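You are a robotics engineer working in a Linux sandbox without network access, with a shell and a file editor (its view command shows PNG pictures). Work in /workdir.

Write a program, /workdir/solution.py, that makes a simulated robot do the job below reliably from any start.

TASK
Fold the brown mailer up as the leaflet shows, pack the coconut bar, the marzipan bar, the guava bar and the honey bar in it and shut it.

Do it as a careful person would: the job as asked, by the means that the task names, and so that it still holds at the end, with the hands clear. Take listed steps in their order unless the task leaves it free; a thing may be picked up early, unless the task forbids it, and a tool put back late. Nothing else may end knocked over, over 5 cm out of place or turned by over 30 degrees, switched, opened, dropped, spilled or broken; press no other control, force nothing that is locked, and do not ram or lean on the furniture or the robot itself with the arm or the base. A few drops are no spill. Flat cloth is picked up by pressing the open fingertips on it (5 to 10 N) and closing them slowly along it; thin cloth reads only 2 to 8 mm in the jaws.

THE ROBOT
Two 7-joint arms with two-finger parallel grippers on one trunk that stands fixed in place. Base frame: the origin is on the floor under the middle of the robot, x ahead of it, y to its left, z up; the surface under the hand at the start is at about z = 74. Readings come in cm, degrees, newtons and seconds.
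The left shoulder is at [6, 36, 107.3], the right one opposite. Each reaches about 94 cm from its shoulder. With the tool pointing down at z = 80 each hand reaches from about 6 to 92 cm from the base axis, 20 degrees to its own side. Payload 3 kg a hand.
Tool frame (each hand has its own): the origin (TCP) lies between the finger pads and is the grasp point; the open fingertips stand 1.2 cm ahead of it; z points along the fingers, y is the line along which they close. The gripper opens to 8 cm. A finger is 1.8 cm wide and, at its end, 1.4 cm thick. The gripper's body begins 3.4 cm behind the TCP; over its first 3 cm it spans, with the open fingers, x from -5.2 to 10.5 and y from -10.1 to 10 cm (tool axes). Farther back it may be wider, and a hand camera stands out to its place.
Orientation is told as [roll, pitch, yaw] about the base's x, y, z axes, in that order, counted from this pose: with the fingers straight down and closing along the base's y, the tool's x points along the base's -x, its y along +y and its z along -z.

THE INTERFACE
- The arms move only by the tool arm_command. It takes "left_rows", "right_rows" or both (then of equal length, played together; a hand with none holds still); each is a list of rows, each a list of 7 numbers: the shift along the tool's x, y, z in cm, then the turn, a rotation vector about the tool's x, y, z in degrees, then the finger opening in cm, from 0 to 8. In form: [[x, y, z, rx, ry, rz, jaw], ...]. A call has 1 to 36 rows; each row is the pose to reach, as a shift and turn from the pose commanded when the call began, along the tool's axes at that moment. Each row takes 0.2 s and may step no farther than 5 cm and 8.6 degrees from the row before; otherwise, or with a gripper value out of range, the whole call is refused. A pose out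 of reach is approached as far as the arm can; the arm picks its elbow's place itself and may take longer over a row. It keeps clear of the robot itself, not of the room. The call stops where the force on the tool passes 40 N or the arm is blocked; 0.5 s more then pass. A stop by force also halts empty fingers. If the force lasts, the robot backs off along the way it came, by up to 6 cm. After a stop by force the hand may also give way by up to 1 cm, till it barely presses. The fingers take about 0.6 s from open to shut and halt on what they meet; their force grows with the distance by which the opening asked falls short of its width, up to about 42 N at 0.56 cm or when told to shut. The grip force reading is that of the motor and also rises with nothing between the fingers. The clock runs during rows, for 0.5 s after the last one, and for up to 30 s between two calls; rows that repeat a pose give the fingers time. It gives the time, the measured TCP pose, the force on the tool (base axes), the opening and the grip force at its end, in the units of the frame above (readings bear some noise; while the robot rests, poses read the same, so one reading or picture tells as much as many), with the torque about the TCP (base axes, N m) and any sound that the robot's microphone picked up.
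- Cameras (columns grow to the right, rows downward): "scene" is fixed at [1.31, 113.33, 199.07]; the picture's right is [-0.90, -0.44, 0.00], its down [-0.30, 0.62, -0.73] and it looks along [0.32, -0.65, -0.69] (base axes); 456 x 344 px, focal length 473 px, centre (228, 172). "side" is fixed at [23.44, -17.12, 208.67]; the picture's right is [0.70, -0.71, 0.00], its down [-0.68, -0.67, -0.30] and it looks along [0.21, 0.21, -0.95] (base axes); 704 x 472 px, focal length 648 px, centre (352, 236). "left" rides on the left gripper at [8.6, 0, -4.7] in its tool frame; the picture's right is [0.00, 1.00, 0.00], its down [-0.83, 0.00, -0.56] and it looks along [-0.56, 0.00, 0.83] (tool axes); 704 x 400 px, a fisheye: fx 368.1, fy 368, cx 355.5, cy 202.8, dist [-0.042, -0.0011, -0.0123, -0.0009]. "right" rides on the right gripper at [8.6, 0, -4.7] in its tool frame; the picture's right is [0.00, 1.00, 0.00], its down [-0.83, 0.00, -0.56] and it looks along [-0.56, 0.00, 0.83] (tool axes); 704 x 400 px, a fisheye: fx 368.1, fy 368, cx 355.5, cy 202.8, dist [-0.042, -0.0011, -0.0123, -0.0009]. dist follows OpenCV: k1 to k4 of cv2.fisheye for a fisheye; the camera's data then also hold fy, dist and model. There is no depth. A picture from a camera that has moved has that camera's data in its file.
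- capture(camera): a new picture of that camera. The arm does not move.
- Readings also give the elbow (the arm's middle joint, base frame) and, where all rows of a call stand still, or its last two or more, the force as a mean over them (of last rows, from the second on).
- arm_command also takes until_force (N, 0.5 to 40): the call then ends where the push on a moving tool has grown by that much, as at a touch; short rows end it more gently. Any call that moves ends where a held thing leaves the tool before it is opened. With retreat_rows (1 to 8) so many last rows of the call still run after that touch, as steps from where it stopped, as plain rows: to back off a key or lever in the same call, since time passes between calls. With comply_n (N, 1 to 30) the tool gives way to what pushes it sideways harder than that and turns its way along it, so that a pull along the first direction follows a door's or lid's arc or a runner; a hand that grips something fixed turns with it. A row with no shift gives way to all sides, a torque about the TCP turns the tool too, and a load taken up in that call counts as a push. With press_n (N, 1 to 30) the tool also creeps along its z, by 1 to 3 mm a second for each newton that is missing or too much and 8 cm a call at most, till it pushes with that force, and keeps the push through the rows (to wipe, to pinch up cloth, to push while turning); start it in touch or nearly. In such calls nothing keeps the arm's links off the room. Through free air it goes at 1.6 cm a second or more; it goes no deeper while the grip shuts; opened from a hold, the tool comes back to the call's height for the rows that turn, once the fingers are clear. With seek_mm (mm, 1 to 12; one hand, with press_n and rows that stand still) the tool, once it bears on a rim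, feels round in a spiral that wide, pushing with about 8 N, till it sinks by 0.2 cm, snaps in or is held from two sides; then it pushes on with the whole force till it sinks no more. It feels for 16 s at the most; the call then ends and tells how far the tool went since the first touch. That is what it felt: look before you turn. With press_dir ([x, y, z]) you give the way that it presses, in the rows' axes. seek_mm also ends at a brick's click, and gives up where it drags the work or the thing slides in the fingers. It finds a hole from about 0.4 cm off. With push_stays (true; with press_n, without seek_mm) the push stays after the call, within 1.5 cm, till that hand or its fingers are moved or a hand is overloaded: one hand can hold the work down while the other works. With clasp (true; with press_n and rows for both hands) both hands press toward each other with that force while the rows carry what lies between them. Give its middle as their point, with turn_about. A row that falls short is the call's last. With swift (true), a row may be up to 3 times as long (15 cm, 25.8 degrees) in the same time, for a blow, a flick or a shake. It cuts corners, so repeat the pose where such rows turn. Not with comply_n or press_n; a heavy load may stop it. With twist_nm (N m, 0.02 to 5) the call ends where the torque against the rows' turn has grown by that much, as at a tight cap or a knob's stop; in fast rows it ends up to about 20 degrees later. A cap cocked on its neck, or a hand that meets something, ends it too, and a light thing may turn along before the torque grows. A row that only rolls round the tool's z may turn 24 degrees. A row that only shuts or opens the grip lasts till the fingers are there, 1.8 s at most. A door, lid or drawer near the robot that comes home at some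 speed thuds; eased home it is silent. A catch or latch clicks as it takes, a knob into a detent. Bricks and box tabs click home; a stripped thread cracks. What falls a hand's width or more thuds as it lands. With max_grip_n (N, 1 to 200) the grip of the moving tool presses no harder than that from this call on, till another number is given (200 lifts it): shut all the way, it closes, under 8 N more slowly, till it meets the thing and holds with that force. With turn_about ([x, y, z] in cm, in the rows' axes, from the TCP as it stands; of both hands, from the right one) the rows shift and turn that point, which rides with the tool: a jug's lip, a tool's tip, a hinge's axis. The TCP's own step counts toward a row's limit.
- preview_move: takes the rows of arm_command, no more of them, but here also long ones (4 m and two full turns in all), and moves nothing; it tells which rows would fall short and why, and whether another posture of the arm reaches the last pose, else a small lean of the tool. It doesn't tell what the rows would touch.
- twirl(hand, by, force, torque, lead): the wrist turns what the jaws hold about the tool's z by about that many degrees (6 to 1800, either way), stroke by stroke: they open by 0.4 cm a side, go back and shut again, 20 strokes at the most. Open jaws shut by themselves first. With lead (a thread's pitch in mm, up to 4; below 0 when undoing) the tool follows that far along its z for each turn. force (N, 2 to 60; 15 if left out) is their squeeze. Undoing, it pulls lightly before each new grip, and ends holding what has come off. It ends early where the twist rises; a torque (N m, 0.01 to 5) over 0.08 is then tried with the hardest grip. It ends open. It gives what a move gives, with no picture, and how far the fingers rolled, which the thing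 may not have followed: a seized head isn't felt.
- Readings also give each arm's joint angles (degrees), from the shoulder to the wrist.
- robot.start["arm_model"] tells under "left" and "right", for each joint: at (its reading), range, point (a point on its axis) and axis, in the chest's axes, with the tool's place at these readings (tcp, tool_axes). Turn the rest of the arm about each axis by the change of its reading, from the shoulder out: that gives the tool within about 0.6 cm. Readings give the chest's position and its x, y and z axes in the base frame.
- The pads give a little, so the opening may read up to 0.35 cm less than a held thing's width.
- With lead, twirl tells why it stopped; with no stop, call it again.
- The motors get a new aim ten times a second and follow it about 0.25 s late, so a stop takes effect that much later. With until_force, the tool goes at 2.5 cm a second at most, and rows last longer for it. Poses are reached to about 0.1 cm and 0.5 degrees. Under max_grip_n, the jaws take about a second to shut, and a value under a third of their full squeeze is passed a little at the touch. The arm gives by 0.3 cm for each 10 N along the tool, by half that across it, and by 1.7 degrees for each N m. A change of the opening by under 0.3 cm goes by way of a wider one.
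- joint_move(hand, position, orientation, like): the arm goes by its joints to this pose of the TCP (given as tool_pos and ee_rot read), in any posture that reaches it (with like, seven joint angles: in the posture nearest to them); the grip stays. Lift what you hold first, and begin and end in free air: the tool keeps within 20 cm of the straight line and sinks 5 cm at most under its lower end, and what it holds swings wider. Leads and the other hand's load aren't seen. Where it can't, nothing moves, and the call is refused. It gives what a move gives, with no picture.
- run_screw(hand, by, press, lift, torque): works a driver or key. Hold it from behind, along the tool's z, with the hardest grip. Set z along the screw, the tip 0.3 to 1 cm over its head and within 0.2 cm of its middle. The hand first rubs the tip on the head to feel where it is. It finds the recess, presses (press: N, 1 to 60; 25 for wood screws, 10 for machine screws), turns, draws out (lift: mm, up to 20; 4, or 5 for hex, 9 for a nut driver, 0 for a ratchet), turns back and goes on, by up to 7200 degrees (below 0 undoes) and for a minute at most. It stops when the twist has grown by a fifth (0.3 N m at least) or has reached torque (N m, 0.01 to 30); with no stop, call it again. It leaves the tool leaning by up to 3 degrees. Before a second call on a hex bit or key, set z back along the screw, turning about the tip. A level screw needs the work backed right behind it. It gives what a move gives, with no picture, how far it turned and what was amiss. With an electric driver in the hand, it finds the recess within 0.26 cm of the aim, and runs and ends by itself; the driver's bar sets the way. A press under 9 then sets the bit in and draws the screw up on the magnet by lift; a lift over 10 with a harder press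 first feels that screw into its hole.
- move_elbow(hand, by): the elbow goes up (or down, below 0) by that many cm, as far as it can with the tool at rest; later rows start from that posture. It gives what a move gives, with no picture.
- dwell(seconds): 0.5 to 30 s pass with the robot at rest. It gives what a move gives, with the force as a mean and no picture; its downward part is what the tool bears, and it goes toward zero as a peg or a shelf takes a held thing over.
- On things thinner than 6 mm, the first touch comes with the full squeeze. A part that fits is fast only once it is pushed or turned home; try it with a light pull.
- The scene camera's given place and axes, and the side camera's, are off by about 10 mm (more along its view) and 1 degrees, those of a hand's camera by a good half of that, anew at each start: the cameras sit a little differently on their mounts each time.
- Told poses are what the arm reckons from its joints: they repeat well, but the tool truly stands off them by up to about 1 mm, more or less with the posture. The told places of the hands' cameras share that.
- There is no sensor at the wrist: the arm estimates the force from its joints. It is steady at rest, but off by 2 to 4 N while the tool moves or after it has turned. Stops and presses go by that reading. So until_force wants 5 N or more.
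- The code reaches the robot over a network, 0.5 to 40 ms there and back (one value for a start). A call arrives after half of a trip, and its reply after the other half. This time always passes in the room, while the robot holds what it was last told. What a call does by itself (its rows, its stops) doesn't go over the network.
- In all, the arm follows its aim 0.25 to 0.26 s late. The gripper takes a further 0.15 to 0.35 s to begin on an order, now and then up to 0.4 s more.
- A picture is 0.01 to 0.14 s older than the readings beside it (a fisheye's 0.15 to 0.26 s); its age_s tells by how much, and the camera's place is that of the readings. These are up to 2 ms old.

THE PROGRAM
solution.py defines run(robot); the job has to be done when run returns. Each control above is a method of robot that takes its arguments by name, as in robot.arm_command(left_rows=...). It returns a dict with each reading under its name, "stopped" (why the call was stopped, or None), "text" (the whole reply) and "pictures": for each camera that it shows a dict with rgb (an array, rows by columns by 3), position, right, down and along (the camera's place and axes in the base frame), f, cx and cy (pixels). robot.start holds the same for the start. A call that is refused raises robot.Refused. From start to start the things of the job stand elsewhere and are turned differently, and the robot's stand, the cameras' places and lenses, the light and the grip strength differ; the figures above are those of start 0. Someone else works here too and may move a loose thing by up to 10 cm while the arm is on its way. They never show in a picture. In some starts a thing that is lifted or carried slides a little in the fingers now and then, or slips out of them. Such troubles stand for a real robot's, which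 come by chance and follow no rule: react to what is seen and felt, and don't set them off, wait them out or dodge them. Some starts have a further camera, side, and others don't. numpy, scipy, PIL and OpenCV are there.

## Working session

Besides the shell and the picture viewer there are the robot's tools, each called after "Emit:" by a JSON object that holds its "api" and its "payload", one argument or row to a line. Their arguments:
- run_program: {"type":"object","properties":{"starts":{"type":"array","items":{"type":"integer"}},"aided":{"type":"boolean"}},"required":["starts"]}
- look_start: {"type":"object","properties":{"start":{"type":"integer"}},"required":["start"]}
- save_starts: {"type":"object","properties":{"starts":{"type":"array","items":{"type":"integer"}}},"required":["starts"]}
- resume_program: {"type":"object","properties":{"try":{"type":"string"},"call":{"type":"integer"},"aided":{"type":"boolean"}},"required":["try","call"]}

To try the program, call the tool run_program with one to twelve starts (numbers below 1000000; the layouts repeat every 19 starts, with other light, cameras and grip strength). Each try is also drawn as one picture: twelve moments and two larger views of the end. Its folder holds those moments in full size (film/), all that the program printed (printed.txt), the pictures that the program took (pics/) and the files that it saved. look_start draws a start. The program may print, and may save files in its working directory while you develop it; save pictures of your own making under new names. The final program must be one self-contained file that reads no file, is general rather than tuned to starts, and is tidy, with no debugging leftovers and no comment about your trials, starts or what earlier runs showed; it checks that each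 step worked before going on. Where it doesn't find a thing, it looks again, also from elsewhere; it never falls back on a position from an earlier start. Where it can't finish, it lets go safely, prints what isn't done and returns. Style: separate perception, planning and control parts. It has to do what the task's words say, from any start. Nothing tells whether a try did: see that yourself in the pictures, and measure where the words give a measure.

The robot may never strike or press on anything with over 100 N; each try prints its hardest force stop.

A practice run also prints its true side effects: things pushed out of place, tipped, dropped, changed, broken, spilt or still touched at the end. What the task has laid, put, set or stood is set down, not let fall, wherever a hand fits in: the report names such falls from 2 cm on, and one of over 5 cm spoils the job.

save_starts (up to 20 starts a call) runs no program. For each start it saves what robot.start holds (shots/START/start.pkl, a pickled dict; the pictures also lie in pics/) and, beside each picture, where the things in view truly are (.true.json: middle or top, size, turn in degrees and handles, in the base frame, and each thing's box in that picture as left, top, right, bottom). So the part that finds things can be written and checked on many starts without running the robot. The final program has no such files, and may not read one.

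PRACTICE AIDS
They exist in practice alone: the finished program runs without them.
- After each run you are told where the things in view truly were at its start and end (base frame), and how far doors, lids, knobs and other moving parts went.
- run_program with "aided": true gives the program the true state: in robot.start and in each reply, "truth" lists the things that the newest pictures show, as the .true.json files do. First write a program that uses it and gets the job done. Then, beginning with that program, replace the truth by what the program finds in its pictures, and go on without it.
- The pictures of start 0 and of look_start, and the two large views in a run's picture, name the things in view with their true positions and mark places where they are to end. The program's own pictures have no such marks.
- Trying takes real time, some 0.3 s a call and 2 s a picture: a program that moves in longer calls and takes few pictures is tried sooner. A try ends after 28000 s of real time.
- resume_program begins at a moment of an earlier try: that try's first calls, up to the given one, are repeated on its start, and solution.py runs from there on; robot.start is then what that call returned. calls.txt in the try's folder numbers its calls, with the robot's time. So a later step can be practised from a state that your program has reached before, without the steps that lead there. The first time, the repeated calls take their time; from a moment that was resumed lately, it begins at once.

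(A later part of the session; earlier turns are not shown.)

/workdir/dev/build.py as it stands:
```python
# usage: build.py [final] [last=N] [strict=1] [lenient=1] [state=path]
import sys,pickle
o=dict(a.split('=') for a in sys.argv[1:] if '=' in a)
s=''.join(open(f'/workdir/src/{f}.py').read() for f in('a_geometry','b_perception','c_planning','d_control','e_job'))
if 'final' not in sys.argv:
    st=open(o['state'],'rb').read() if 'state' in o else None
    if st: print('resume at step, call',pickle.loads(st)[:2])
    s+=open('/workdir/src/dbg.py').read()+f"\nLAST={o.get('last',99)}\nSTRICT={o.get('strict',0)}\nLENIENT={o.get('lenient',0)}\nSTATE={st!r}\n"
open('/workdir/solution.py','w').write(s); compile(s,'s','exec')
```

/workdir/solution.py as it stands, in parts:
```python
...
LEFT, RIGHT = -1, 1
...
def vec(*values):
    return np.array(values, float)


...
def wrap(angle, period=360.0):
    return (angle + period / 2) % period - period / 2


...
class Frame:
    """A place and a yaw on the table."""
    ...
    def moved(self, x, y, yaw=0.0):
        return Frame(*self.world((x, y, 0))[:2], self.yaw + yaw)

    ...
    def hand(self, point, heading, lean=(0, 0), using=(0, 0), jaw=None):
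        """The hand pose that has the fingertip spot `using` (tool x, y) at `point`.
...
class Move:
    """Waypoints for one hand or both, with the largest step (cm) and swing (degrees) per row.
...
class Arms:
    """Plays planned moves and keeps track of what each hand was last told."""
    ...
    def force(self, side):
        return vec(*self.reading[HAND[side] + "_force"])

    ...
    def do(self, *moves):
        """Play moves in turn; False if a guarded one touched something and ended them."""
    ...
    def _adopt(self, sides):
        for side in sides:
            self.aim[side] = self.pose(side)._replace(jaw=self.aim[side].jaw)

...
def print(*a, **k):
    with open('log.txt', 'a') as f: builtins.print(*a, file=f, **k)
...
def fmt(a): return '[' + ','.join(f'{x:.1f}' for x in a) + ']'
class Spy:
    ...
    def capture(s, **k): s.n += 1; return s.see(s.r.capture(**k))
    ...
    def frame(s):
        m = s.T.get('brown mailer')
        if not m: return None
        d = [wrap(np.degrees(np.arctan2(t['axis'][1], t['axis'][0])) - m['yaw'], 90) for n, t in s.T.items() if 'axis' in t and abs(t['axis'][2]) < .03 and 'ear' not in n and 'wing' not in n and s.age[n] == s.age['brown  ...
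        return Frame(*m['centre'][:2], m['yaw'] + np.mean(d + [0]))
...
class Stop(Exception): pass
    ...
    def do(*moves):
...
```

```bash
cd /workdir && cat src/b_perception.py; ls dev; cat dev/log.sh dev/h.py
```

```text
# ----------------------------------------------------------------------------
# Perception
# ----------------------------------------------------------------------------

# Tints are (log red/green, log green/blue), counted from the grey of the table.
CARD_TINT = vec(0.22, 0.32)
BAR_TINTS = {"coconut": vec(0.55, -0.18), "marzipan": vec(-0.3, 0.45),
             "guava": vec(0.9, 0.25), "honey": vec(0.24, 1.0)}
MOUNT_SPREAD = vec(0.5, 0.5, 1.0, 0.6, 0.6, 0.6)


def grid(xs, ys, z=TABLE_Z):
    return np.stack(np.meshgrid(xs, ys, [z], indexing="ij"), axis=-1)[:, :, 0]


class Camera:
    """What is learnt about a hand camera: its mounting error and how it sees the table."""

    def __init__(self):
        self.mount = np.zeros(6)
        self.grey = None


class View:
    """One picture from a hand camera, sorted by colour; `jaw` tells where the fingers are in it."""

    def __init__(self, picture, camera, jaw=8):
        self.picture, self.camera = picture, camera
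        level = np.log(cv2.GaussianBlur(np.asarray(picture["rgb"], np.float32), (0, 0), 0.8) + 2)
        self.light = level[..., 1]
        height, width = self.light.shape
        row, column = np.mgrid[:height, :width]
        off = np.abs(column - picture["cx"])
        fingers = (row > 0.78 * height) & (off > 0.025 * (jaw - 2) * width)
        self.usable = ~fingers & (np.hypot(off, row - picture["cy"]) < 0.5 * width)
        chroma = level[..., :2] - level[..., 1:]
        if camera.grey is None:
            camera.grey = self._table_chroma(chroma)
        self.tint = chroma - camera.grey
        self.brown = np.clip(self.tint.sum(axis=2) / CARD_TINT.sum(), -0.1, 1.1)
        self.smooth = cv2.GaussianBlur(self.tint, (0, 0), 1.2)
        self.card = np.linalg.norm(self.smooth - CARD_TINT, axis=2) < 0.13
        self.grey = np.linalg.norm(self.smooth, axis=2) < 0.1

    def _table_chroma(self, chroma):
        """The table is the least warm of the large things in front of the robot."""
        pixels = self.project(grid(np.arange(45, 63), np.arange(-45, 46)).reshape(-1, 3))
        seen = np.column_stack([self.sample(chroma[..., i], pixels) for i in range(2)])
        seen = seen[np.isfinite(seen[:, 0])]
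        warmth = seen.sum(axis=1)
        return np.median(seen[warmth < np.percentile(warmth, 10) + 0.2], axis=0)

    def place(self):
        axes = np.column_stack([self.picture[key] for key in ("right", "down", "along")])
        mount = self.camera.mount
        return vec(*self.picture["position"]) + axes @ mount[:3], axes @ turn(*mount[3:])

    def _bend(self, angle):
        return angle * np.polyval([*self.picture["dist"][::-1], 1], angle ** 2)

    def project(self, points):
        origin, axes = self.place()
        x, y, z = np.moveaxis((points - origin) @ axes, -1, 0)
        radius = np.hypot(x, y) + 1e-9
        angle = np.minimum(np.arctan2(radius, z), 1.3)
        scale = self._bend(angle) / radius
        return np.stack([self.picture["cx"] + self.picture["f"] * x * scale,
                         self.picture["cy"] + self.picture["fy"] * y * scale], axis=-1)

    def cast(self, pixels, z):
        """Where the pixels' rays meet the level `z`."""
        origin, axes = self.place()
        flat = (pixels - vec(self.picture["cx"], self.picture["cy"])) / (self.picture["f"], self.picture["fy"])
        radius = np.linalg.norm(flat, axis=1, keepdims=True) + 1e-9
        angles = np.linspace(0, 1.3, 200)
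        angle = np.interp(radius, self._bend(angles), angles)
        rays = np.hstack([flat / radius * np.sin(angle), np.cos(angle)]) @ axes.T
        return origin[:2] + rays[:, :2] * (z - origin[2]) / np.minimum(rays[:, 2:], -0.05)

    def wrapper(self, name):
        """The pixels of this bar's colour, with adjoining ones of its hue that a sheen has paled."""
        tints = vec(BAR_TINTS[name], *BAR_TINTS.values(), 1.1 * CARD_TINT)
        squares = (tints ** 2).sum(axis=1)
        nearness = self.tint @ tints.T - squares / 2
        full = (nearness[..., 0] >= nearness.max(axis=2)) & (nearness[..., 0] > 0)
        depth = self.smooth @ tints.T / np.sqrt(squares)
        pale = ndimage.binary_opening((depth[..., 0] >= depth.max(axis=2)) & (depth[..., 0] > 0.13), iterations=3)
        return ndimage.binary_propagation(full, mask=full | pale)

    def sample(self, image, pixels, unseen=np.nan, order=1):
        where = [pixels[..., 1], pixels[..., 0]]
        values = ndimage.map_coordinates(image.astype(np.float32), where, order=order)
        return np.where(ndimage.map_coordinates(self.usable, where, order=0), values, unseen)

    def silhouette(self, mailer):
        mask = np.zeros(self.light.shape, np.uint8)
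        for outline in np.split(self.project(mailer.rims()[0]), RIM_ENDS):
            cv2.fillPoly(mask, [outline.round().astype(np.int32)], 1)
        return mask


def search_mailer(views, mailer, reach, swing):
    """The rough pose, within `reach` and `swing` of the given one, that lies best on card."""
    points = mailer.frame.local(mailer.rims()[0][::8])
    shifts = grid(*[np.arange(-r, r + 1, 2.0) for r in reach], 0).reshape(-1, 3)
    nearness = [np.exp(-ndimage.distance_transform_edt(~ndimage.binary_opening(view.card, iterations=3)) / 8)
                for view in views]
    best = (-1, None)
    for yaw in mailer.frame.yaw + np.arange(-swing, swing + 1, 7.5):
        world = Frame(*mailer.frame.xy, yaw).world(points) + shifts[:, None]
        scores = sum(view.sample(near, view.project(world), 0.5, 0).mean(axis=1)
                     for view, near in zip(views, nearness))
        if scores.max() > best[0]:
            best = scores.max(), Frame(*mailer.frame.xy + shifts[scores.argmax(), :2], yaw)
    return mailer.placed(best[1])


Edges = namedtuple("Edges", "index face normal pixel expected")


def find_edges(view, mailer, reach):
    """For rim points on the mailer's silhouette, where the card ends in the picture."""
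    points, directions, faces = mailer.rims()
    pixels = view.project(points)
    along = view.project(points + 0.1 * directions) - pixels
    normal = along[:, ::-1] * (1, -1) / (np.linalg.norm(along, axis=1, keepdims=True) + 1e-9)
    beyond = view.project(points + 0.1 * np.cross(directions, faces)) - pixels
    normal *= np.sign((beyond * normal).sum(axis=1, keepdims=True))
    across = view.project(points + HALF_CARD * faces) - pixels
    face = np.sign((across * normal).sum(axis=1, keepdims=True))
    pixels = pixels + face * across

    def profile(image, offsets, starts=0):
        return view.sample(image, pixels[:, None] + (starts + offsets)[..., None] * normal[:, None])

    cover = profile(view.silhouette(mailer), vec(-8, -5, 2, 5, 8))
    on_outline = (np.abs(cover - (1, 1, 0, 0, 0)) < 0.5).all(axis=1)
    offsets = np.arange(-reach, reach + 1.0)
    inside = sum(profile(view.brown, offsets - gap) for gap in (2, 4, 6)) / 3
    outside = sum(profile(view.brown, offsets + gap) for gap in (2, 4, 6)) / 3
    drop = np.where((inside > 0.7) & (inside - outside > 0.4), inside - outside, 0)
    rough = offsets[(drop * (1 - 0.2 * np.abs(offsets) / reach)).argmax(axis=1)][:, None]
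    close = profile(view.brown, np.arange(-5.5, 6), rough)
    high, low = close[:, :2].mean(axis=1), close[:, -2:].mean(axis=1)
    exact = rough[:, 0] - 4 + (close[:, 2:-2].sum(axis=1) - 8 * low) / np.maximum(high - low, 0.1)
    index = np.flatnonzero(on_outline & (drop.max(axis=1) > 0) & (high - low > 0.4))
    found = pixels + exact[:, None] * normal
    return Edges(index, face[index], normal[index], found[index], on_outline.sum())


def fit_mailer(views, guess, loose=(), calibrate=False):
    """Fit the mailer's outline to the views; returns it and the share of outline matched.

    `loose` gives the creases to fit too, each with how uncertain it is. With `calibrate`
    the cameras' mounting errors are fitted as well, and kept.
    """
    loose = dict(loose)
    cameras = list(dict.fromkeys(view.camera for view in views)) if calibrate else []
    spread = np.concatenate([[5, 5, 20], list(loose.values()), *[MOUNT_SPREAD] * len(cameras)])

    def build(values):
        for camera, mount in zip(cameras, values[3 + len(loose):].reshape(-1, 6)):
            camera.mount = mount
        folds = {name: guess.folds[name] + change for name, change in zip(loose, values[3:])}
        return guess.folded(folds).placed(guess.frame.moved(*values[:3]))

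    def misses(values):
        points, _, faces = build(values).rims()
        return np.concatenate([
            ((view.project(points[e.index] + HALF_CARD * e.face * faces[e.index]) - e.pixel)
             * e.normal).sum(axis=1) for view, e in zip(views, edges)])

    def residuals(values):
        miss = misses(values) / tolerance
        return np.r_[tolerance * np.sign(miss) * np.sqrt(np.log1p(miss ** 2)), 2 * values / spread]

    values = np.zeros(len(spread))
    for reach, tolerance in ((24, 6.0), (14, 3.0), (8, 1.5), (5, 1.0)):
        edges = [find_edges(view, build(values), reach) for view in views]
        values = least_squares(residuals, values, x_scale=spread, max_nfev=8).x
    matched = (np.abs(misses(values)) < 3).sum()
    return build(values), matched / max(sum(e.expected for e in edges), 40)


def search_fold(views, mailer, name):
    """The mailer with this crease at the angle whose silhouette covers card rather than table."""
    def score(angle):
        trial = mailer.folded({name: angle})
        masks = [(view.silhouette(trial) > 0) & view.usable for view in views]
        cover = sum(int(view.card[mask].sum()) - int(view.grey[mask].sum()) for view, mask in zip(views, masks))
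        return cover - 3 * abs(angle - mailer.folds[name])
    return mailer.folded({name: max(range(0, 111, 5), key=score)})


def track_mailer(views, mailer, changed):
    """Fit the mailer near where it was, or else further off; the `changed` creases are sought first."""
    best = (mailer, 0)
    for lost in (False, True):
        guess = search_mailer(views, mailer, (12, 12), 60) if lost else mailer
        for name in changed:
            guess = search_fold(views, guess, name)
        loose = {name: 6 if name in changed else 2.5 for name in guess.folds}
        best = max(best, fit_mailer(views, guess, loose), key=lambda fit: fit[1])
        if best[1] > 0.7:
            break
    return best


def find_table(views):
    """The frame on the table's front edge, straight ahead of the robot."""
    xs, ys = np.arange(17, 60, 0.25), np.arange(-40, 41, 1.0)
    best = (-1, None)
    for angle in np.arange(-8, 8.1, 0.5):
        points = Frame(0, 0, angle).world(grid(xs, ys, 0))
        step = 0
        for view in views:
            grey = np.cumsum(view.sample(view.grey - 0.5, view.project(points), 0), axis=0)
            step += np.maximum(grey[18:] - grey[6:-12] - 2 * (grey[6:-12] - grey[:-18]) - 6, 0).sum(axis=1)
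        if step.max() > best[0]:
            best = step.max(), Frame(0, 0, angle).moved(xs[6 + step.argmax()], 0, FACING)
    return best[1] if best[0] > 100 else None


Bar = namedtuple("Bar", "frame size misfit")
BEARINGS = unit(np.arange(0, 360, 10))


def fit_block(outline, eye):
    """The bar whose silhouette, cast from `eye` on the level of a bar's top, is `outline`."""
    def misses(values, size):
        corners = Frame(*values[:3]).world(size * list(itertools.product((-0.5, 0.5), (-0.5, 0.5), (0, 1))))
        cast = eye[:2] + (corners - eye)[:, :2] * (TABLE_Z + BAR[2] - eye[2]) / (corners - eye)[:, 2:]
        return np.r_[(cast @ BEARINGS).max(axis=0) + values[3] - (outline @ BEARINGS).max(axis=0), 3 * values[3]]

    found = []
    for size, doubt in ((vec(*BAR), 1), (vec(BAR[0], BAR[2], BAR[1]), 1.5)):
        for yaw in (0, 60, 120):
            fit = least_squares(misses, [*outline.mean(axis=0), yaw, 0], args=(size,),
                                x_scale=[1, 1, 20, 1], max_nfev=12)
            found.append(Bar(Frame(*fit.x[:3]), size, doubt * np.sqrt(np.mean(fit.fun ** 2))))
    return min(found, key=lambda bar: bar.misfit)


def find_bar(view, name):
    """The named bar, if the view shows all of it lying on the table."""
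    labels, _ = ndimage.label(view.wrapper(name))
    cut_off = np.unique(labels[ndimage.binary_dilation(~view.usable, iterations=4, border_value=1)])
    areas = np.bincount(labels.ravel())
    blobs = [(view.cast(np.argwhere(labels == label)[:, ::-1], TABLE_Z + BAR[2]), label in cut_off)
             for label in np.argsort(-areas[1:])[:8] + 1 if areas[label] > 40]
    found = []
    for seed, _ in blobs[:4]:
        parts = [blob for blob in blobs if np.linalg.norm(blob[0].mean(axis=0) - seed.mean(axis=0)) < 4]
        if not any(cut for _, cut in parts):
            outline = cv2.convexHull(np.concatenate([part for part, _ in parts]).astype(np.float32))
            found.append(fit_block(outline[:, 0].astype(float), view.place()[0]))
    return best_bar(found)


def best_bar(candidates):
    return min((bar for bar in candidates if bar and bar.misfit < 0.25), key=lambda bar: bar.misfit, default=None)
build.py
col.py
e1.py
e2.py
e3.py
e4.py
e5.py
e6.py
e7.py
e8.py
h.py
hv.py
k2.py
k3.py
kin.py
last.sh
lib0.py
lib1.py
log.sh
m.py
m_pack.py
mont.py
ortho.py
plans.py
s1.py
s2.py
s3.py
s4.py
s5.py
s6.py
t1.py
t2.py
t3.py
top.py
# usage: log.sh [all] : summary of last batch
cd /workdir; n=$(ls runs | tail -1 | cut -d_ -f1); for d in runs/${n}_*; do echo "#### $d"; grep -v '^    \.' $d/log.txt | cut -c1-${1:-200}; grep -A12 Traceback $d/printed.txt; done; date
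import pickle,time,sys,json,glob,os
for f in 'a_geometry','b_perception','c_planning','d_control': exec(open(f'/workdir/src/{f}.py').read())
np.set_printoptions(precision=2,suppress=True,linewidth=200)
def pic(f):
    d=json.load(open(f[:-4]+'.json')); d={k:np.array(v) if isinstance(v,list) else v for k,v in d.items()}; d['rgb']=cv2.imread(f)[...,::-1]; return d
def cams(run):
    f=sorted(glob.glob(run+'/state*.pkl'))[0]; out={}
    for s,(m,g) in pickle.load(open(f,'rb'))[2]['cams'].items(): c=Camera(); c.mount,c.grey=m,g; out[s]=c
    return out
def view(f,jaw=8): return View(pic(f),cams(f.split('/pics')[0])[LEFT if 'left' in f else RIGHT],jaw)
def look(f):
    vs,fr,folds,changed,F,fo=pickle.load(open(f,'rb')); V=[]
    for p,m,g in vs:
        c=Camera(); c.mount,c.grey=m,g; V.append(View({**p,'rgb':cv2.imdecode(p['rgb'],1)},c))
    return V,Mailer(Frame(*fr),folds),changed,F and Mailer(Frame(*F),fo)
def draw(v,*Ms):
    im=np.ascontiguousarray(v.picture['rgb'][...,::-1])
    for M,c in zip(Ms,((255,255,0),(0,255,0))):
        for o in np.split(v.project(M.rims()[0]),RIM_ENDS): cv2.polylines(im,[(o*8).round().astype(np.int32)],True,c,1,cv2.LINE_AA,3)
    return im[::-1,::-1]
```

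```bash
cd /workdir && cat dev/s1.py; cat dev/lib1.py | head -80; ls runs/046_start0 | head -50; cat runs/046_start0/log.txt | tail -22 | cut -c1-220; cat runs/049_start0/log.txt | cut -c1-250 | head -30
```

```text
def drag(b, goal):
    for it in range(6):
        F = true_frame(b.last); c = F.p(0, 1.5, 0); g = goal.p(0, 1.5, 0)
        turn = (goal.yaw - F.yaw + 180) % 360 - 180
        if abs(turn) < 2.5 and np.linalg.norm(g - c) < .7: return
        turn = np.clip(turn, -60, 60)
        def pair(f, z):
            G = Frame(*(c + (g - c) * f)[:2], -90 + turn * (f - .5))
            return dict(left=G.at((-10, 0, z), -180, (-15, 0), (.9, 0), 0), right=G.at((10, 0, z), 0, (15, 0), (.9, 0), 0))
        def seq(*ps): return {h: [p[h] for p in ps] for h in H}
        b.go(**seq(pair(0, 8), pair(0, 1.5)), sync=True)
        b.go(**pair(0, -.1), v=.5, hold=2); rep(b, goal, 'press')
        b.go(**seq(*[pair(f, -.1) for f in np.linspace(0, 1, 7)[1:]]), v=.8, w=4); rep(b, goal, 'dragged')
        b.go(**pair(1, 8))
def front(b):
    F = true_frame(b.last)
    hold = lambda z, y=0: F.at((0, y, z), 90, (0, 22), (.9, 0), 4)
    def lift(a, r=4.0):
        p = V(-5.15, .15) + r * cs(180 - a) + .15 * cs(270 - a)
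        return F.at((0, *p), -90, (0, -32), (-.9, 0), 4)
    def tip(y, z): return F.at((0, y, z), -90, (0, -32), (-.9, 0), 4)
    b.go(left=F.at((-22, -8, 12), -90), right=F.at((14, 4, 12), 90, (0, 22)))
    b.go(left=tip(-11.5, 8), right=hold(8, 3))
    b.go(left=tip(-11, -1.6), right=hold(1.5), sync=True)
    b.go(right=hold(-.65), v=.5, hold=2); rep(b, F, 'hold')
    def edge(a, d):
        e = V(-5.15, .15) + 4.85 * cs(180 - a) + .15 * cs(270 - a)
        return tip(*(e + d * cs(-58)))
    b.go(left=edge(0, 1.9), v=.5)
    for A in ([5, 10, 15], [20, 30, 40], [50, 60, 70, 80, 90, 100]):
        b.go(left=[edge(a, 1.9 - a / 100) for a in A], v=.6); rep(b, F, A[-1])
    b.snap('left', 'right')
    b.go(left=[edge(a, .9) for a in (80, 60, 45)] + [tip(-10, 3), tip(-12, 8)], v=1.5); rep(b, F, 'rel')
    b.go(right=hold(8, 3)); b.go(left=F.at((-20, -8, 14), -90), right=F.at((22, 4, 14), 0), sync=True); rep(b, F, 'end')
import numpy as np, cv2, json, pickle, builtins, os
from scipy.spatial.transform import Rotation as Rot
def print(*a, **k):
    with open('log.txt', 'a') as f: builtins.print(*a, file=f, **k)
def variant(): return int(os.getcwd().split('start')[-1].split('_')[0]) // 19
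R0 = np.diag([-1., 1., -1.])
def rpy2R(rpy): return Rot.from_euler('xyz', rpy, degrees=True).as_matrix() @ R0
def V(*a): return np.array(a, float)
def rv(*a): return Rot.from_rotvec(a, degrees=True).as_matrix()
def cs(a): return V(np.cos(np.radians(a)), np.sin(np.radians(a)))
H = ('left', 'right')
class Halt(Exception): pass
def split(R, h):
    up = -R[:, 2]; ax = np.cross([0, 0, 1], up); s = np.linalg.norm(ax)
    sw = ax / max(s, 1e-9) * np.degrees(np.arctan2(s, up[2]))
    x = rv(*sw).T @ R[:, 0]; psi = np.degrees(np.arctan2(-x[1], -x[0]))
    lo = -180 if h == 'left' else -125
    return V(sw[0], sw[1], (psi - lo) % 360 + lo)
def join(q): return rv(q[0], q[1], 0) @ rv(0, 0, q[2]) @ R0
class Bot:
    def __init__(s, robot):
        s.r = robot; s.last = robot.start; s.cmd = {}; s.n = 0; s.strict = 1
        for h in H: s.sync(h, True)
    def meas(s, h): return V(*s.last[h + '_tool_pos']), rpy2R(s.last[h + '_ee_rot'])
    def sync(s, h, jaw=False):
        p, R = s.meas(h)
        s.cmd[h] = (p, R, float(np.clip(s.last[h + '_gripper_width'], 0, 8)) if jaw else s.cmd[h][2])
    def snap(s, *cams):
        for c in cams: s.r.capture(camera=c); s.n += 1
    def play(s, paths, **kw):
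        import re
        n = len(next(iter(paths.values()))); i = 0; keep = dict(s.cmd); paths = dict(paths)
        while i < n:
            a = {}
            for h, path in paths.items():
                p0, Q, _ = s.cmd[h]
                a[h + '_rows'] = [[*map(float, Q.T @ (p - p0)), *map(float, Rot.from_matrix(Q.T @ R).as_rotvec(degrees=True)), float(j)] for p, R, j in path[i:i + 36]]
            s.last = s.r.arm_command(**a, **kw); s.n += 1
            odd = [l[:200] for l in s.last['text'].split('\n') if not l.startswith(('clock', 'left_', 'right_', 'chest', 'left joints', 'right joints')) and 'stops so far' not in l and 'mean' not in l]
            if odd: print('  !!', s.n, odd)
            for h, path in paths.items():
                s.cmd[h] = path[i:i + 36][-1]
                if 'press_n' in kw or 'comply_n' in kw or any('short' in l and h in l for l in odd): s.sync(h)
            if s.last['stopped']:
                for h in H: s.sync(h)
                if 'left the tool' in s.last['stopped']:
                    i = min(i + int(re.search(r'stopped in row (\d+)', s.last['text']).group(1)), n - 1)
                    for h in H: paths.setdefault(h, [keep[h]] * n)
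                    continue
                if 'until_force' not in kw and s.strict: print(s.last['left_force'], s.last['right_force'], angles(s.last)); raise Halt()
                break
            i += 36
        return s.last
    def go(s, left=None, right=None, v=4., w=8., hold=0, sync=False, **kw):
        tg = {h: (t if isinstance(t, list) else [t]) for h, t in zip(H, (left, right)) if t is not None}
        paths = {h: [] for h in tg}; cur = {h: s.cmd[h] for h in tg}
        for k in range(max(len(t) for t in tg.values())):
            nx = {}; n = 1
            for h in tg:
                t = tuple(tg[h][min(k, len(tg[h]) - 1)]) + (None,) * 3
                nx[h] = tuple(cur[h][i] if t[i] is None else t[i] for i in range(3))
                n = max(n, int(np.ceil(np.linalg.norm(nx[h][0] - cur[h][0]) / v)), int(np.ceil(np.linalg.norm(split(cur[h][1], h) - split(nx[h][1], h)) * 1.1 / w)))
            for h in tg:
                a, b = cur[h], nx[h]; qa, qb = split(a[1], h), split(b[1], h)
                for i in range(1, n + 1):
                    f = i / n
                    paths[h].append((a[0] + (b[0] - a[0]) * f, join(qa + (qb - qa) * f), a[2] + (b[2] - a[2]) * f))
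            cur = nx
        for h in tg: paths[h] += [paths[h][-1]] * (hold or 2 * sync)
        r = s.play(paths, **kw)
        if sync:
            for h in tg: s.sync(h)
        return r
    def up(s, h, dz, jaw=None, dx=0, dy=0): return (s.cmd[h][0] + V(dx, dy, dz), None, jaw)
SHORT = {'front wall':'F','back wall':'B','lid':'L','tuck flap':'T','left front ear':'lfe','right front ear':'rfe','left back ear':'lbe','right back ear':'rbe','left outer wall':'lo','right outer wall':'ro','left wall top':'lt','right wall top':'rt','left inner wall':'li','right inner wall':'ri','left lid wing':'lw','right lid wing':'rw'}
def tr(r): return {t['name']: t for t in r.get('truth', [])}
def angles(r): return {SHORT[n[13:]]: t['now'] for n, t in tr(r).items() if 'now' in t}
class Frame:
    def __init__(s, x, y, yaw, z=74.): s.o = V(x, y, z); s.R = rv(0, 0, yaw); s.yaw = yaw
    def p(s, *a): return s.o + s.R @ V(*a)
calls.txt
film
film.png
log.txt
look042.pkl
look052.pkl
look062.pkl
look072.pkl
look082.pkl
look092.pkl
pics
printed.txt
solution.py
state1.pkl
state2.pkl
    .76/0 l[0,0,-1]j0.00 r[-1,1,0]j0.00 [0.1,-0.0,0.1] 
    .77/0 l[-3,-2,9]j0.00 r[0,-2,6]j0.00 [0.1,-0.0,0.1] 
  !! 78 ["stopped in row 3 (left hand): the force on the tool changed by as much as was asked; the commanded pose now lies on the row's line, as far along as th"]
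    .78/0 l[1,-2,0]j0.00 r[-1,0,3]j0.00 [0.4,-0.3,-1.1] 
    .79/0 l[1,-1,0]j0.00 r[-3,1,0]j0.00 [0.4,-0.3,-1.1] 
    .80/0 l[3,0,0]j7.99 r[0,0,0]j7.99 [-4.0,3.0,11.6] 
  look 82 q=0.94 1s moved [-4.0,3.0,11.5] err [-0.0,-0.0,-0.1] F=12(0)
    .83/0 l[2,0,1]j0.00 r[-3,0,0]j0.00 [0.0,0.0,0.1] 
    .86/0 l[1,-2,-1]j0.00 r[-2,-1,1]j0.00 [0.0,0.0,0.1] 
    .87/0 l[0,-1,8]j0.00 r[-1,-2,8]j0.00 [0.0,0.0,0.1] 
  !! 88 ["stopped in row 18 (left hand): the force on the tool changed by as much as was asked; the commanded pose now lies on the row's line, as far along as t"]
    .88/0 l[0,-2,4]j0.00 r[-1,0,1]j0.00 [3.7,-3.3,-10.8] 
    .89/0 l[0,-1,0]j0.00 r[-1,0,0]j0.00 [3.7,-3.3,-10.8] 
    .90/0 l[1,0,-1]j8.01 r[-1,0,1]j8.01 [0.3,0.4,0.6] 
  look 92 q=0.91 1s moved [0.3,0.5,0.6] err [-0.0,0.0,0.0] F=1(0)
    .93/0 l[2,0,-2]j4.03 r[0,2,0]j4.00 [0.0,-0.0,-0.0] 
    .94/1 l[2,1,-2]j4.03 r[0,4,0]j4.00 [0.0,-0.0,-0.0] 
    .95/2 l[1,1,-2]j4.03 r[5,-3,24]j4.00 [0.0,-0.0,-0.0] 
  !! 96 ['stopped in row 6 (right hand): the force on the tool passed its limit at 40 N']
    .96/3 l[1,0,-2]j4.03 r[0,2,1]j4.00 [-0.1,0.4,0.5] 
TROUBLE the arm was stopped: stopped in row 6 (right hand): the force on the tool passed its limit
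  folds lbe=0 lw=0 li=-0 lt=-0 lo=0 ri=0 rt=0 lfe=0 B=0 L=-0 ro=0 rfe=0 rbe=0 T=-0 rw=0 F=1cat: runs/049_start0/log.txt: No such file or directory
```

View /workdir/start0/pics/000_side.png

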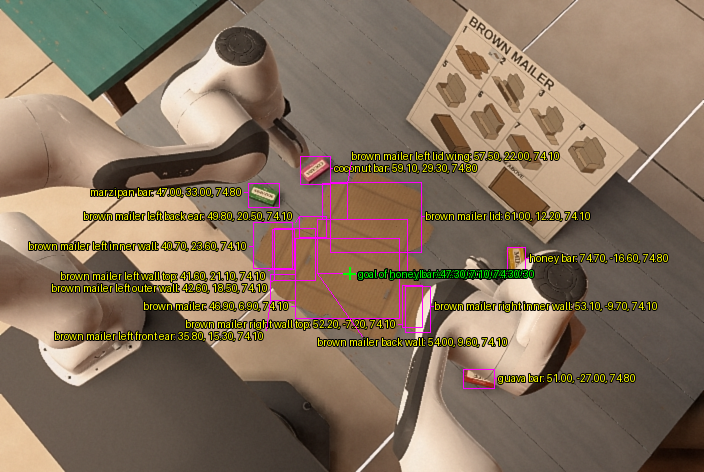

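```bash
cd /workdir && ls runs | tail -22 | tr '\n' ' '; d=$(ls -d runs/049* | head -1); ls $d; tail -5 $d/printed.txt; tail -3 $d/calls.txt | cut -c1-300; for d in runs/049*; do echo $d; cut -c1-230 $d/log.txt | head -12; done; tail -42 solution.py | cut -c1-220
```

```text
039_start18 039_start2 039_start3 039_start5 039_start7 039_start9 040_start16 040_start17 040_start2 040_start7 041_start0 041_start2 042_start0 042_start2 043_start0 044_start0 045_start0 046_start0 046_start2 047_start0 048_start2 049_start2 calls.txt
film
film.png
log.txt
pics
printed.txt
solution.py
119 172.7 s arm_command
120 174.8 s arm_command
121 175.5 s arm_command
runs/049_start2
[15.1, 22.6, 135.71] [15.49, -29.19, 137.8]
  !! 5 ['stopped in row 5 (right hand): the force on the tool passed its limit at 40 N']
[38.9,-6.6,47.5] (3, 0, 0) 10 0 STOPw 5  over 5.5 blank [0.6,0.1,-0.1] 74.1 0.1
  !! 9 ['stopped in row 3 (right hand): the force on the tool passed its limit at 40 N']
[39.5,-6.5,47.5] (3, 0, 0) 10 0 STOPw 3  over 5.3 blank [0.2,0.1,0.0] 74.1 0.1
  !! 13 ['stopped in row 3 (right hand): the force on the tool passed its limit at 40 N']
[39.7,-6.4,47.5] (3, 0, 0) 10 0 STOPw 3  over 5.1 blank [0.2,0.0,-0.1] 74.1 0.1
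  !! 17 ['stopped in row 7 (right hand): the force on the tool passed its limit at 40 N']
[39.9,-6.4,47.4] (3, 0, 0) 10 0 STOPw 7  over 3.8 blank [1.3,0.2,0.1] 74.1 0.1
  !! 21 ['stopped in row 4 (right hand): the force on the tool passed its limit at 40 N']
[41.2,-6.2,47.5] (0, 5, 0) 10 0 STOPw 4  over 3.6 blank [0.2,1.0,-0.1] 74.1 0.2
  !! 25 ['stopped in row 5 (right hand): the force on the tool passed its limit at 40 N']
    def track_mailer(views, mailer, changed):
        t = time.process_time(); M, q = tm0(views, mailer, changed); F = spy.frame(); fo = spy.folds()
        pickle.dump(([({**v.picture, 'rgb': cv2.imencode('.png', v.picture['rgb'])[1]}, v.camera.mount, v.camera.grey) for v in views], f3(mailer.frame), mailer.folds, changed, F and f3(F), fo), open(f'look{spy.n:03d}.pk
        print(f'  look {spy.n} q={q:.2f} {time.process_time()-t:.0f}s moved', rel(mailer.frame, M.frame), 'err ' + rel(F, M.frame) if F else '', *[f'{short(k)}={v:.0f}' + (f'({fo[k]:.0f})' if k in fo else '') for k, v in
        return M, q
    if LENIENT:
        def require(c, o):
            if not c: print('  FAILED CHECK', o)
    try:
        for i, (title, step) in list(enumerate(job.steps()))[first:LAST + 1]:
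            save(i); print(f'== {i} {title} call {spy.n} t={arms.reading["clock"]:.0f}')
            if STRICT: step()
            elif not job.attempt(title, step): print('GAVE UP'); break
            if i == 0: print('  table', fmt(f3(job.table)), 'box', fmt(f3(job.box)))
            if 'bar' in title and spy.frame(): print('  bars', *[n[0] + fmt([*spy.frame().local(t['centre']), wrap(t['yaw'] - spy.frame().yaw - 90, 180)]) for n, t in spy.T.items() if n[:-4] in job.slots])
        else: save(i + 1); print('== end call', spy.n, 't', arms.reading['clock'])
    except Exception as e:
        print('TROUBLE ' + str(e)[:90] if isinstance(e, Trouble) else traceback.format_exc()[-700:]); spy.capture(camera='left'); spy.capture(camera='right')
    print('  folds', *[f'{short(k)}={v:.0f}' for k, v in spy.folds().items()])

LAST=99
STRICT=0
LENIENT=0
STATE=None
def run(robot):
    spy=Spy(robot); a=Arms(spy); spy.capture(camera='scene')
    print(a.reading['left_elbow'],a.reading['right_elbow'])
    a.do(Move({LEFT:Frame(45,30,-90).hand((0,0,25),-180),RIGHT:a.aim[1]._replace(jaw=8)},settle=True))
    def leg(d,z=0,step=.8,lean=10,jaw=8):
        F0=spy.frame(); C=Frame(*F0.moved(0,3.2).xy,-135-d[2]/2); Q=lambda C,z:C.hand((0,0,z),0,(lean,0),(.9,0),jaw); res='ok'
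        try:
            a.do(Move({1:Q(C,1.5)},settle=True),Move({1:Q(C,z)},step=.5,wait=1))
            a.do(Move({1:[Q(Frame(*C.xy+f*vec(*d[:2]),C.yaw+f*d[2]),z) for f in np.linspace(0,1,9)[1:]]},step=step,swing=5))
        except Trouble as t: res='STOP'+str(t).split('(')[0][-4:]
        F=spy.frame()
        print(fmt([*C.xy,F0.yaw]),d,lean,z,res,'over %.1f'%(25-Mailer(F).rims()[0][:,0].min()),'blank',fmt([*F.moved(0,3.2).xy-C.xy,wrap(F.yaw-F0.yaw)]),spy.T['brown mailer']['centre'][2],max(spy.folds().values()))
        a.do(Move({1:a.aim[1]._replace(pos=a.aim[1].pos+(0,0,1.5))}))
    for d in [(3,0,0)]*4+[(0,5,0)]: leg(d)
    for i in range(12):
        if spy.frame().moved(0,3.2).xy[0]<47.5: leg((3,0,0),lean=(0,5,20)[i%3])
    for d in [(-2,0,0),(0,4,0),(2,0,0),(0,-4,0)]+[(0,0,-80)]*2: leg(d)
    for d in [(-8,0,0),(-8,0,0),(-4,0,0),(0,5,0),(0,-5,0)]: leg(d)
```

```bash
cd /workdir && python3 dev/build.py && cat >> solution.py <<'EOF'
def run(robot):
    spy=Spy(robot); a=Arms(spy); spy.capture(camera='scene')
    a.do(Move({LEFT:Frame(45,30,-90).hand((0,0,25),-180),RIGHT:a.aim[1]._replace(jaw=0)},settle=True))
    home=spy.frame().moved(0,3.2).xy
    def leg(goal,lean,z=0,step=.8,**o):
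        F0=spy.frame(); C=Frame(*F0.moved(0,3.2).xy,-90); d=home+goal-C.xy
        use=(.9*np.sign(lean[0]),-1.4*np.sign(lean[1]))
        Q=lambda C,z:C.hand((0,0,z),0,lean,use,0); res='ok'; f0=0
        try:
            a.do(Move({1:Q(C,1.5)},settle=True),Move({1:Q(C,z)},step=.5,wait=1)); f0=a.force(1)[2]
            a.do(Move({1:Q(Frame(*C.xy+d,-90),z)},step=step,**o))
        except Trouble as t: res='STOP'
        F=spy.frame(); got=F.moved(0,3.2).xy-C.xy; a._adopt([1])
        a.do(Move({1:a.aim[1]._replace(pos=a.aim[1].pos+(0,0,2))}))
        return f'{res} f{f0:.0f} {fmt(d)} {got@d/(d@d):.2f} y{wrap(F.yaw-F0.yaw):.0f}'
    for name,lean,o in (('A',(10,0),{}),('B',(10,10),{}),('C',(20,-12),{}),('D',(30,0),{}),('E',(10,0),dict(press_n=6,z=.15)),('G',(15,15),dict(z=-.3)),('H',(10,-10),dict(z=.18))):
        print(name,lean,o,*[leg(vec(*g),lean,**o) for g in ((5,0),(5,5),(0,5),(0,0))],sep=' | ')
EOF
```

```text
(no output)
```

Emit:
{"api": "run_program", "payload": {
  "starts": [2],
  "aided": true
}}

```text
start 2: the program ran to its end; ended at 142 s after 114 calls; force stops 6, the hardest at 40 N; side effects: none; picture: runs/050_start2/film.png
truly, at the start (base frame, cm): brown mailer middle [41.3, -8.8, 74.1], turned 48.0 degrees; coconut bar middle [45.4, 18.2, 74.8], turned -131.0 degrees; brown mailer inside top [41.0, -8.5, 74.3], turned 48.0 degrees; marzipan bar middle [42.6, 32.0, 74.8], turned -54.0 degrees; guava bar middle [33.6, -31.0, 74.8], turned 166.0 degrees; honey bar middle [44.3, -29.1, 74.8], turned -20.0 degrees; brown mailer right inner wall middle [53.3, 4.3, 74.1], turned to 0.0 degrees (shut 90.0, open 0.0); brown mailer right wall top middle [51.5, 2.3, 74.1], turned to -0.0 degrees (shut 90.0, open 0.0);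 brown mailer right back ear middle [43.7, 4.9, 74.1], turned to 0.0 degrees (shut 90.0, open 0.0); brown mailer right outer wall middle [49.6, 0.3, 74.1], turned to -0.0 degrees (shut 90.0, open 0.0); brown mailer right lid wing middle [37.2, 9.1, 74.1], turned to 0.0 degrees (shut 90.0, open 0.0); brown mailer left front ear middle [38.9, -22.5, 74.1], turned to -0.0 degrees (shut 90.0, open 0.0); brown mailer front wall middle [46.9, -13.9, 74.1], turned to 0.0 degrees (shut 90.0, open 0.0); brown mailer right front ear middle [54.7, -5.2, 74.1], turned to -0.0 degrees (shut 90.0, open 0.0); brown mailer left outer wall middle [33.0, -17.9, 74.1], turned to -0.0 degrees (shut 90.0, open 0.0); brown mailer left wall top middle [31.1, -19.9, 74.1], turned to 0.0 degrees (shut 90.0, open 0.0)
truly, at the end (base frame, cm): brown mailer middle [42.1, -7.5, 74.2], turned 46.0 degrees; coconut bar middle [45.4, 18.2, 74.8], turned -131.0 degrees; brown mailer inside top [41.8, -7.3, 74.3], turned 46.0 degrees; marzipan bar middle [42.6, 32.0, 74.8], turned -54.0 degrees; guava bar middle [33.6, -31.0, 74.8], turned 166.0 degrees; honey bar middle [44.3, -29.1, 74.8], turned -20.0 degrees; brown mailer back wall middle [36.5, -2.3, 74.2], turned to 0.0 degrees (shut 90.0, open 0.0); brown mailer front wall middle [47.6, -12.8, 74.2], turned to 0.1 degrees (shut 90.0, open 0.0); brown mailer left outer wall middle [33.6, -16.5, 74.2], turned to 0.1 degrees (shut 90.0, open 0.0); brown mailer left back ear middle [28.6, -10.9, 74.2], turned to 0.1 degrees (shut 90.0, open 0.0); brown mailer lid middle [31.2, 2.8, 74.2], turned to -0.0 degrees (shut 90.0, open 0.0); brown mailer right outer wall middle [50.5, 1.4, 74.2], turned to 0.0 degrees (shut 90.0, open 0.0); brown mailer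 right back ear middle [44.7, 6.1, 74.2], turned to 0.0 degrees (shut 90.0, open 0.0); brown mailer left wall top middle [31.7, -18.5, 74.2], turned to -0.0 degrees (shut 90.0, open 0.0); brown mailer left front ear middle [39.4, -21.2, 74.2], turned to 0.0 degrees (shut 90.0, open 0.0); brown mailer right wall top middle [52.5, 3.4, 74.2], turned to -0.0 degrees (shut 90.0, open 0.0)
truly, parts that move: brown mailer right inner wall turns from 90 (shut) to 0 (open) degrees: 0 at the start, 0 to 0 on the way, -0 at the end; brown mailer right wall top turns from 90 (shut) to 0 (open) degrees: -0 at the start, -0 to -0 on the way, -0 at the end; brown mailer right back ear turns from 90 (shut) to 0 (open) degrees: 0 at the start, 0 to 0.1 on the way, 0 at the end; brown mailer right outer wall turns from 90 (shut) to 0 (open) degrees: -0 at the start, -0 to 0.1 on the way, 0 at the end; brown mailer right lid wing turns from 90 (shut) to 0 (open) degrees: 0 at the start, 0 to 0.1 on the way, 0.1 at the end; brown mailer left front ear turns from 90 (shut) to 0 (open) degrees: -0 at the start, -0 to -0 on the way, 0 at the end; brown mailer front wall turns from 90 (shut) to 0 (open) degrees: 0 at the start, 0 to 0.1 on the way, 0.1 at the end; brown mailer right front ear turns from 90 (shut) to 0 (open) degrees: -0 at the start, -0 to -0 on the way, 0 at the end
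```

```bash
cd /workdir && sh dev/log.sh 220 | grep -v '!!'
```

```text
#### runs/050_start2
A | (10, 0) | {} | STOP f10 [5.0,0.0] 0.20 y0 | STOP f10 [4.0,4.9] 0.07 y0 | STOP f13 [-1.3,4.6] 0.23 y0 | ok f13 [-1.1,-1.5] 0.48 y0
B | (10, 10) | {} | ok f10 [4.4,-0.6] 0.77 y0 | ok f11 [1.0,4.8] 0.94 y1 | ok f10 [-4.7,0.3] 0.65 y-1 | ok f9 [-1.6,-5.2] 0.82 y-1
C | (20, -12) | {} | ok f10 [4.6,-0.8] 0.82 y1 | ok f11 [0.8,4.7] 0.93 y1 | ok f8 [-5.1,0.3] 0.75 y-1 | ok f9 [-1.2,-5.0] 0.80 y-1
D | (30, 0) | {} | STOP f13 [4.6,-0.8] 0.22 y0 | STOP f10 [3.6,4.3] 0.06 y0 | STOP f11 [-1.6,4.0] 0.03 y0 | ok f10 [-1.7,-1.2] 0.63 y-0
E | (10, 0) | {'press_n': 6, 'z': 0.15} | ok f8 [4.3,-0.5] 0.43 y0 | ok f8 [2.5,4.8] 0.20 y0 | ok f8 [-3.0,3.8] 0.27 y0 | ok f10 [-2.4,-2.4] 0.39 y0
G | (15, 15) | {'z': -0.3} | ok f13 [3.5,-1.3] 0.82 y1 | ok f14 [0.5,4.8] 0.99 y1 | ok f12 [-5.0,0.0] 0.76 y-1 | ok f13 [-1.0,-5.1] 0.93 y-1
H | (10, -10) | {'z': 0.18} | ok f7 [4.7,-0.2] 0.65 y1 | ok f6 [1.6,4.8] 0.73 y1 | ok f5 [-4.7,1.3] 0.65 y-2 | ok f6 [-1.6,-4.7] 0.69 y-1
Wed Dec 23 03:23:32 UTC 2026
```

```bash
cd /workdir && python3 - <<'EOF'
s=open('solution.py').read()
i=s.index("    for name,lean,o in (('A'")
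s=s[:i]+"""    for name,lean,o in (('A',(22,2),dict(z=-.3)),('B',(22,4),dict(z=-.3)),('C',(22,-6),dict(z=-.3)),('D',(22,8),dict(z=-.65)),('E',(22,-4),dict(z=-.65)),('F',(4,4),dict(z=-.3))):
        print(name,lean,o,*[leg(vec(*g),lean,**o) for g in ((5,0),(5,5),(0,5),(0,0))],sep=' | ')
"""
open('solution.py','w').write(s)
EOF
```

```text
(no output)
```

Emit:
{"api": "run_program", "payload": {
  "starts": [2],
  "aided": true
}}

```text
start 2: the program ran to its end; ended at 111 s after 98 calls; force stops 18, the hardest at 40 N; side effects: none; picture: runs/051_start2/film.png
truly, at the start (base frame, cm): brown mailer middle [41.3, -8.8, 74.1], turned 48.0 degrees; coconut bar middle [45.4, 18.2, 74.8], turned -131.0 degrees; brown mailer inside top [41.0, -8.5, 74.3], turned 48.0 degrees; marzipan bar middle [42.6, 32.0, 74.8], turned -54.0 degrees; guava bar middle [33.6, -31.0, 74.8], turned 166.0 degrees; honey bar middle [44.3, -29.1, 74.8], turned -20.0 degrees; brown mailer right inner wall middle [53.3, 4.3, 74.1], turned to 0.0 degrees (shut 90.0, open 0.0); brown mailer right wall top middle [51.5, 2.3, 74.1], turned to -0.0 degrees (shut 90.0, open 0.0); brown mailer right back ear middle [43.7, 4.9, 74.1], turned to 0.0 degrees (shut 90.0, open 0.0); brown mailer right outer wall middle [49.6, 0.3, 74.1], turned to -0.0 degrees (shut 90.0, open 0.0); brown mailer right lid wing middle [37.2, 9.1, 74.1], turned to 0.0 degrees (shut 90.0, open 0.0); brown mailer left front ear middle [38.9, -22.5, 74.1], turned to -0.0 degrees (shut 90.0, open 0.0); brown mailer front wall middle [46.9, -13.9, 74.1], turned to 0.0 degrees (shut 90.0, open 0.0); brown mailer right front ear middle [54.7, -5.2, 74.1], turned to -0.0 degrees (shut 90.0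, open 0.0); brown mailer left outer wall middle [33.0, -17.9, 74.1], turned to -0.0 degrees (shut 90.0, open 0.0); brown mailer left wall top middle [31.1, -19.9, 74.1], turned to 0.0 degrees (shut 90.0, open 0.0)
truly, at the end (base frame, cm): brown mailer middle [41.8, -8.5, 74.2], turned 47.0 degrees; coconut bar middle [45.4, 18.2, 74.8], turned -131.0 degrees; brown mailer inside top [41.5, -8.3, 74.3], turned 47.0 degrees; marzipan bar middle [42.6, 32.0, 74.8], turned -54.0 degrees; guava bar middle [33.6, -31.0, 74.8], turned 166.0 degrees; honey bar middle [44.3, -29.1, 74.8], turned -20.0 degrees; brown mailer back wall middle [36.2, -3.4, 74.2], turned to 0.0 degrees (shut 90.0, open 0.0); brown mailer lid middle [30.7, 1.7, 74.2], turned to -0.0 degrees (shut 90.0, open 0.0); brown mailer left back ear middle [28.3, -12.0, 74.2], turned to 0.2 degrees (shut 90.0, open 0.0); brown mailer left outer wall middle [33.4, -17.6, 74.2], turned to 0.2 degrees (shut 90.0, open 0.0); brown mailer front wall middle [47.3, -13.7, 74.2], turned to 0.2 degrees (shut 90.0, open 0.0); brown mailer right back ear middle [44.2, 5.1, 74.2], turned to 0.2 degrees (shut 90.0, open 0.0); brown mailer left lid wing middle [23.5, -5.9, 74.2], turned to 0.1 degrees (shut 90.0, open 0.0); brown mailer right outer wall middle [50.1, 0.5, 74.2], turned to 0.0 degrees (shut 90.0, open 0.0); brown mailer left wall top middle [31.5, -19.6, 74.2], turned to -0.0 degrees (shut 90.0, open 0.0); brown mailer right lid wing middle [37.8, 9.4, 74.2], turned to 0.1 degrees (shut 90.0, open 0.0)
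truly, parts that move: brown mailer right inner wall turns from 90 (shut) to 0 (open) degrees: 0 at the start, 0 to 0 on the way, 0 at the end; brown mailer right wall top turns from 90 (shut) to 0 (open) degrees: -0 at the start, -0 to -0 on the way, -0 at the end; brown mailer right back ear turns from 90 (shut) to 0 (open) degrees: 0 at the start, 0 to 0.2 on the way, 0.2 at the end; brown mailer right outer wall turns from 90 (shut) to 0 (open) degrees: -0 at the start, -0 to 0.2 on the way, 0 at the end; brown mailer right lid wing turns from 90 (shut) to 0 (open) degrees: 0 at the start, 0 to 0.1 on the way, 0.1 at the end; brown mailer left front ear turns from 90 (shut) to 0 (open) degrees: -0 at the start, -0 to -0 on the way, -0 at the end; brown mailer front wall turns from 90 (shut) to 0 (open) degrees: 0 at the start, 0 to 0.2 on the way, 0.2 at the end; brown mailer right front ear turns from 90 (shut) to 0 (open) degrees: -0 at the start, -0 to -0 on the way, 0 at the end
```

```bash
cd /workdir && sh dev/log.sh 220 | grep -v '!!'
```

```text
#### runs/051_start2
A | (22, 2) | {'z': -0.3} | STOP f22 [5.0,0.0] 0.22 y0 | STOP f21 [4.1,5.0] 0.01 y0 | STOP f20 [-1.0,5.0] 0.06 y0 | ok f21 [-1.0,-0.3] 0.52 y0
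B | (22, 4) | {'z': -0.3} | STOP f19 [4.6,0.0] 0.11 y0 | STOP f16 [4.1,4.9] 0.15 y0 | STOP f18 [-1.6,4.2] 0.19 y0 | ok f20 [-1.3,-1.6] 0.66 y-0
C | (22, -6) | {'z': -0.3} | STOP f19 [4.5,-0.3] 0.09 y0 | STOP f17 [4.1,4.6] 0.06 y0 | STOP f18 [-1.2,4.4] 0.20 y1 | ok f17 [-1.0,-1.5] 0.68 y-1
D | (22, 8) | {'z': -0.65} | STOP f29 [4.7,-0.3] 0.04 y0 | STOP f25 [4.5,4.8] 0.03 y0 | STOP f25 [-0.6,4.7] 0.04 y0 | ok f26 [-0.7,-0.5] 0.39 y0
E | (22, -4) | {'z': -0.65} | STOP f28 [4.7,-0.0] 0.06 y0 | STOP f29 [4.4,4.9] 0.01 y0 | STOP f27 [-0.7,4.8] 0.02 y0 | ok f27 [-0.6,-0.3] 0.33 y0
F | (4, 4) | {'z': -0.3} | STOP f19 [4.7,-0.1] 0.13 y0 | STOP f18 [4.1,4.8] 0.03 y0 | STOP f19 [-1.1,4.7] 0.09 y-0 | ok f17 [-1.3,-0.8] 0.52 y0
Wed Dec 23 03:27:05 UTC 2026
```

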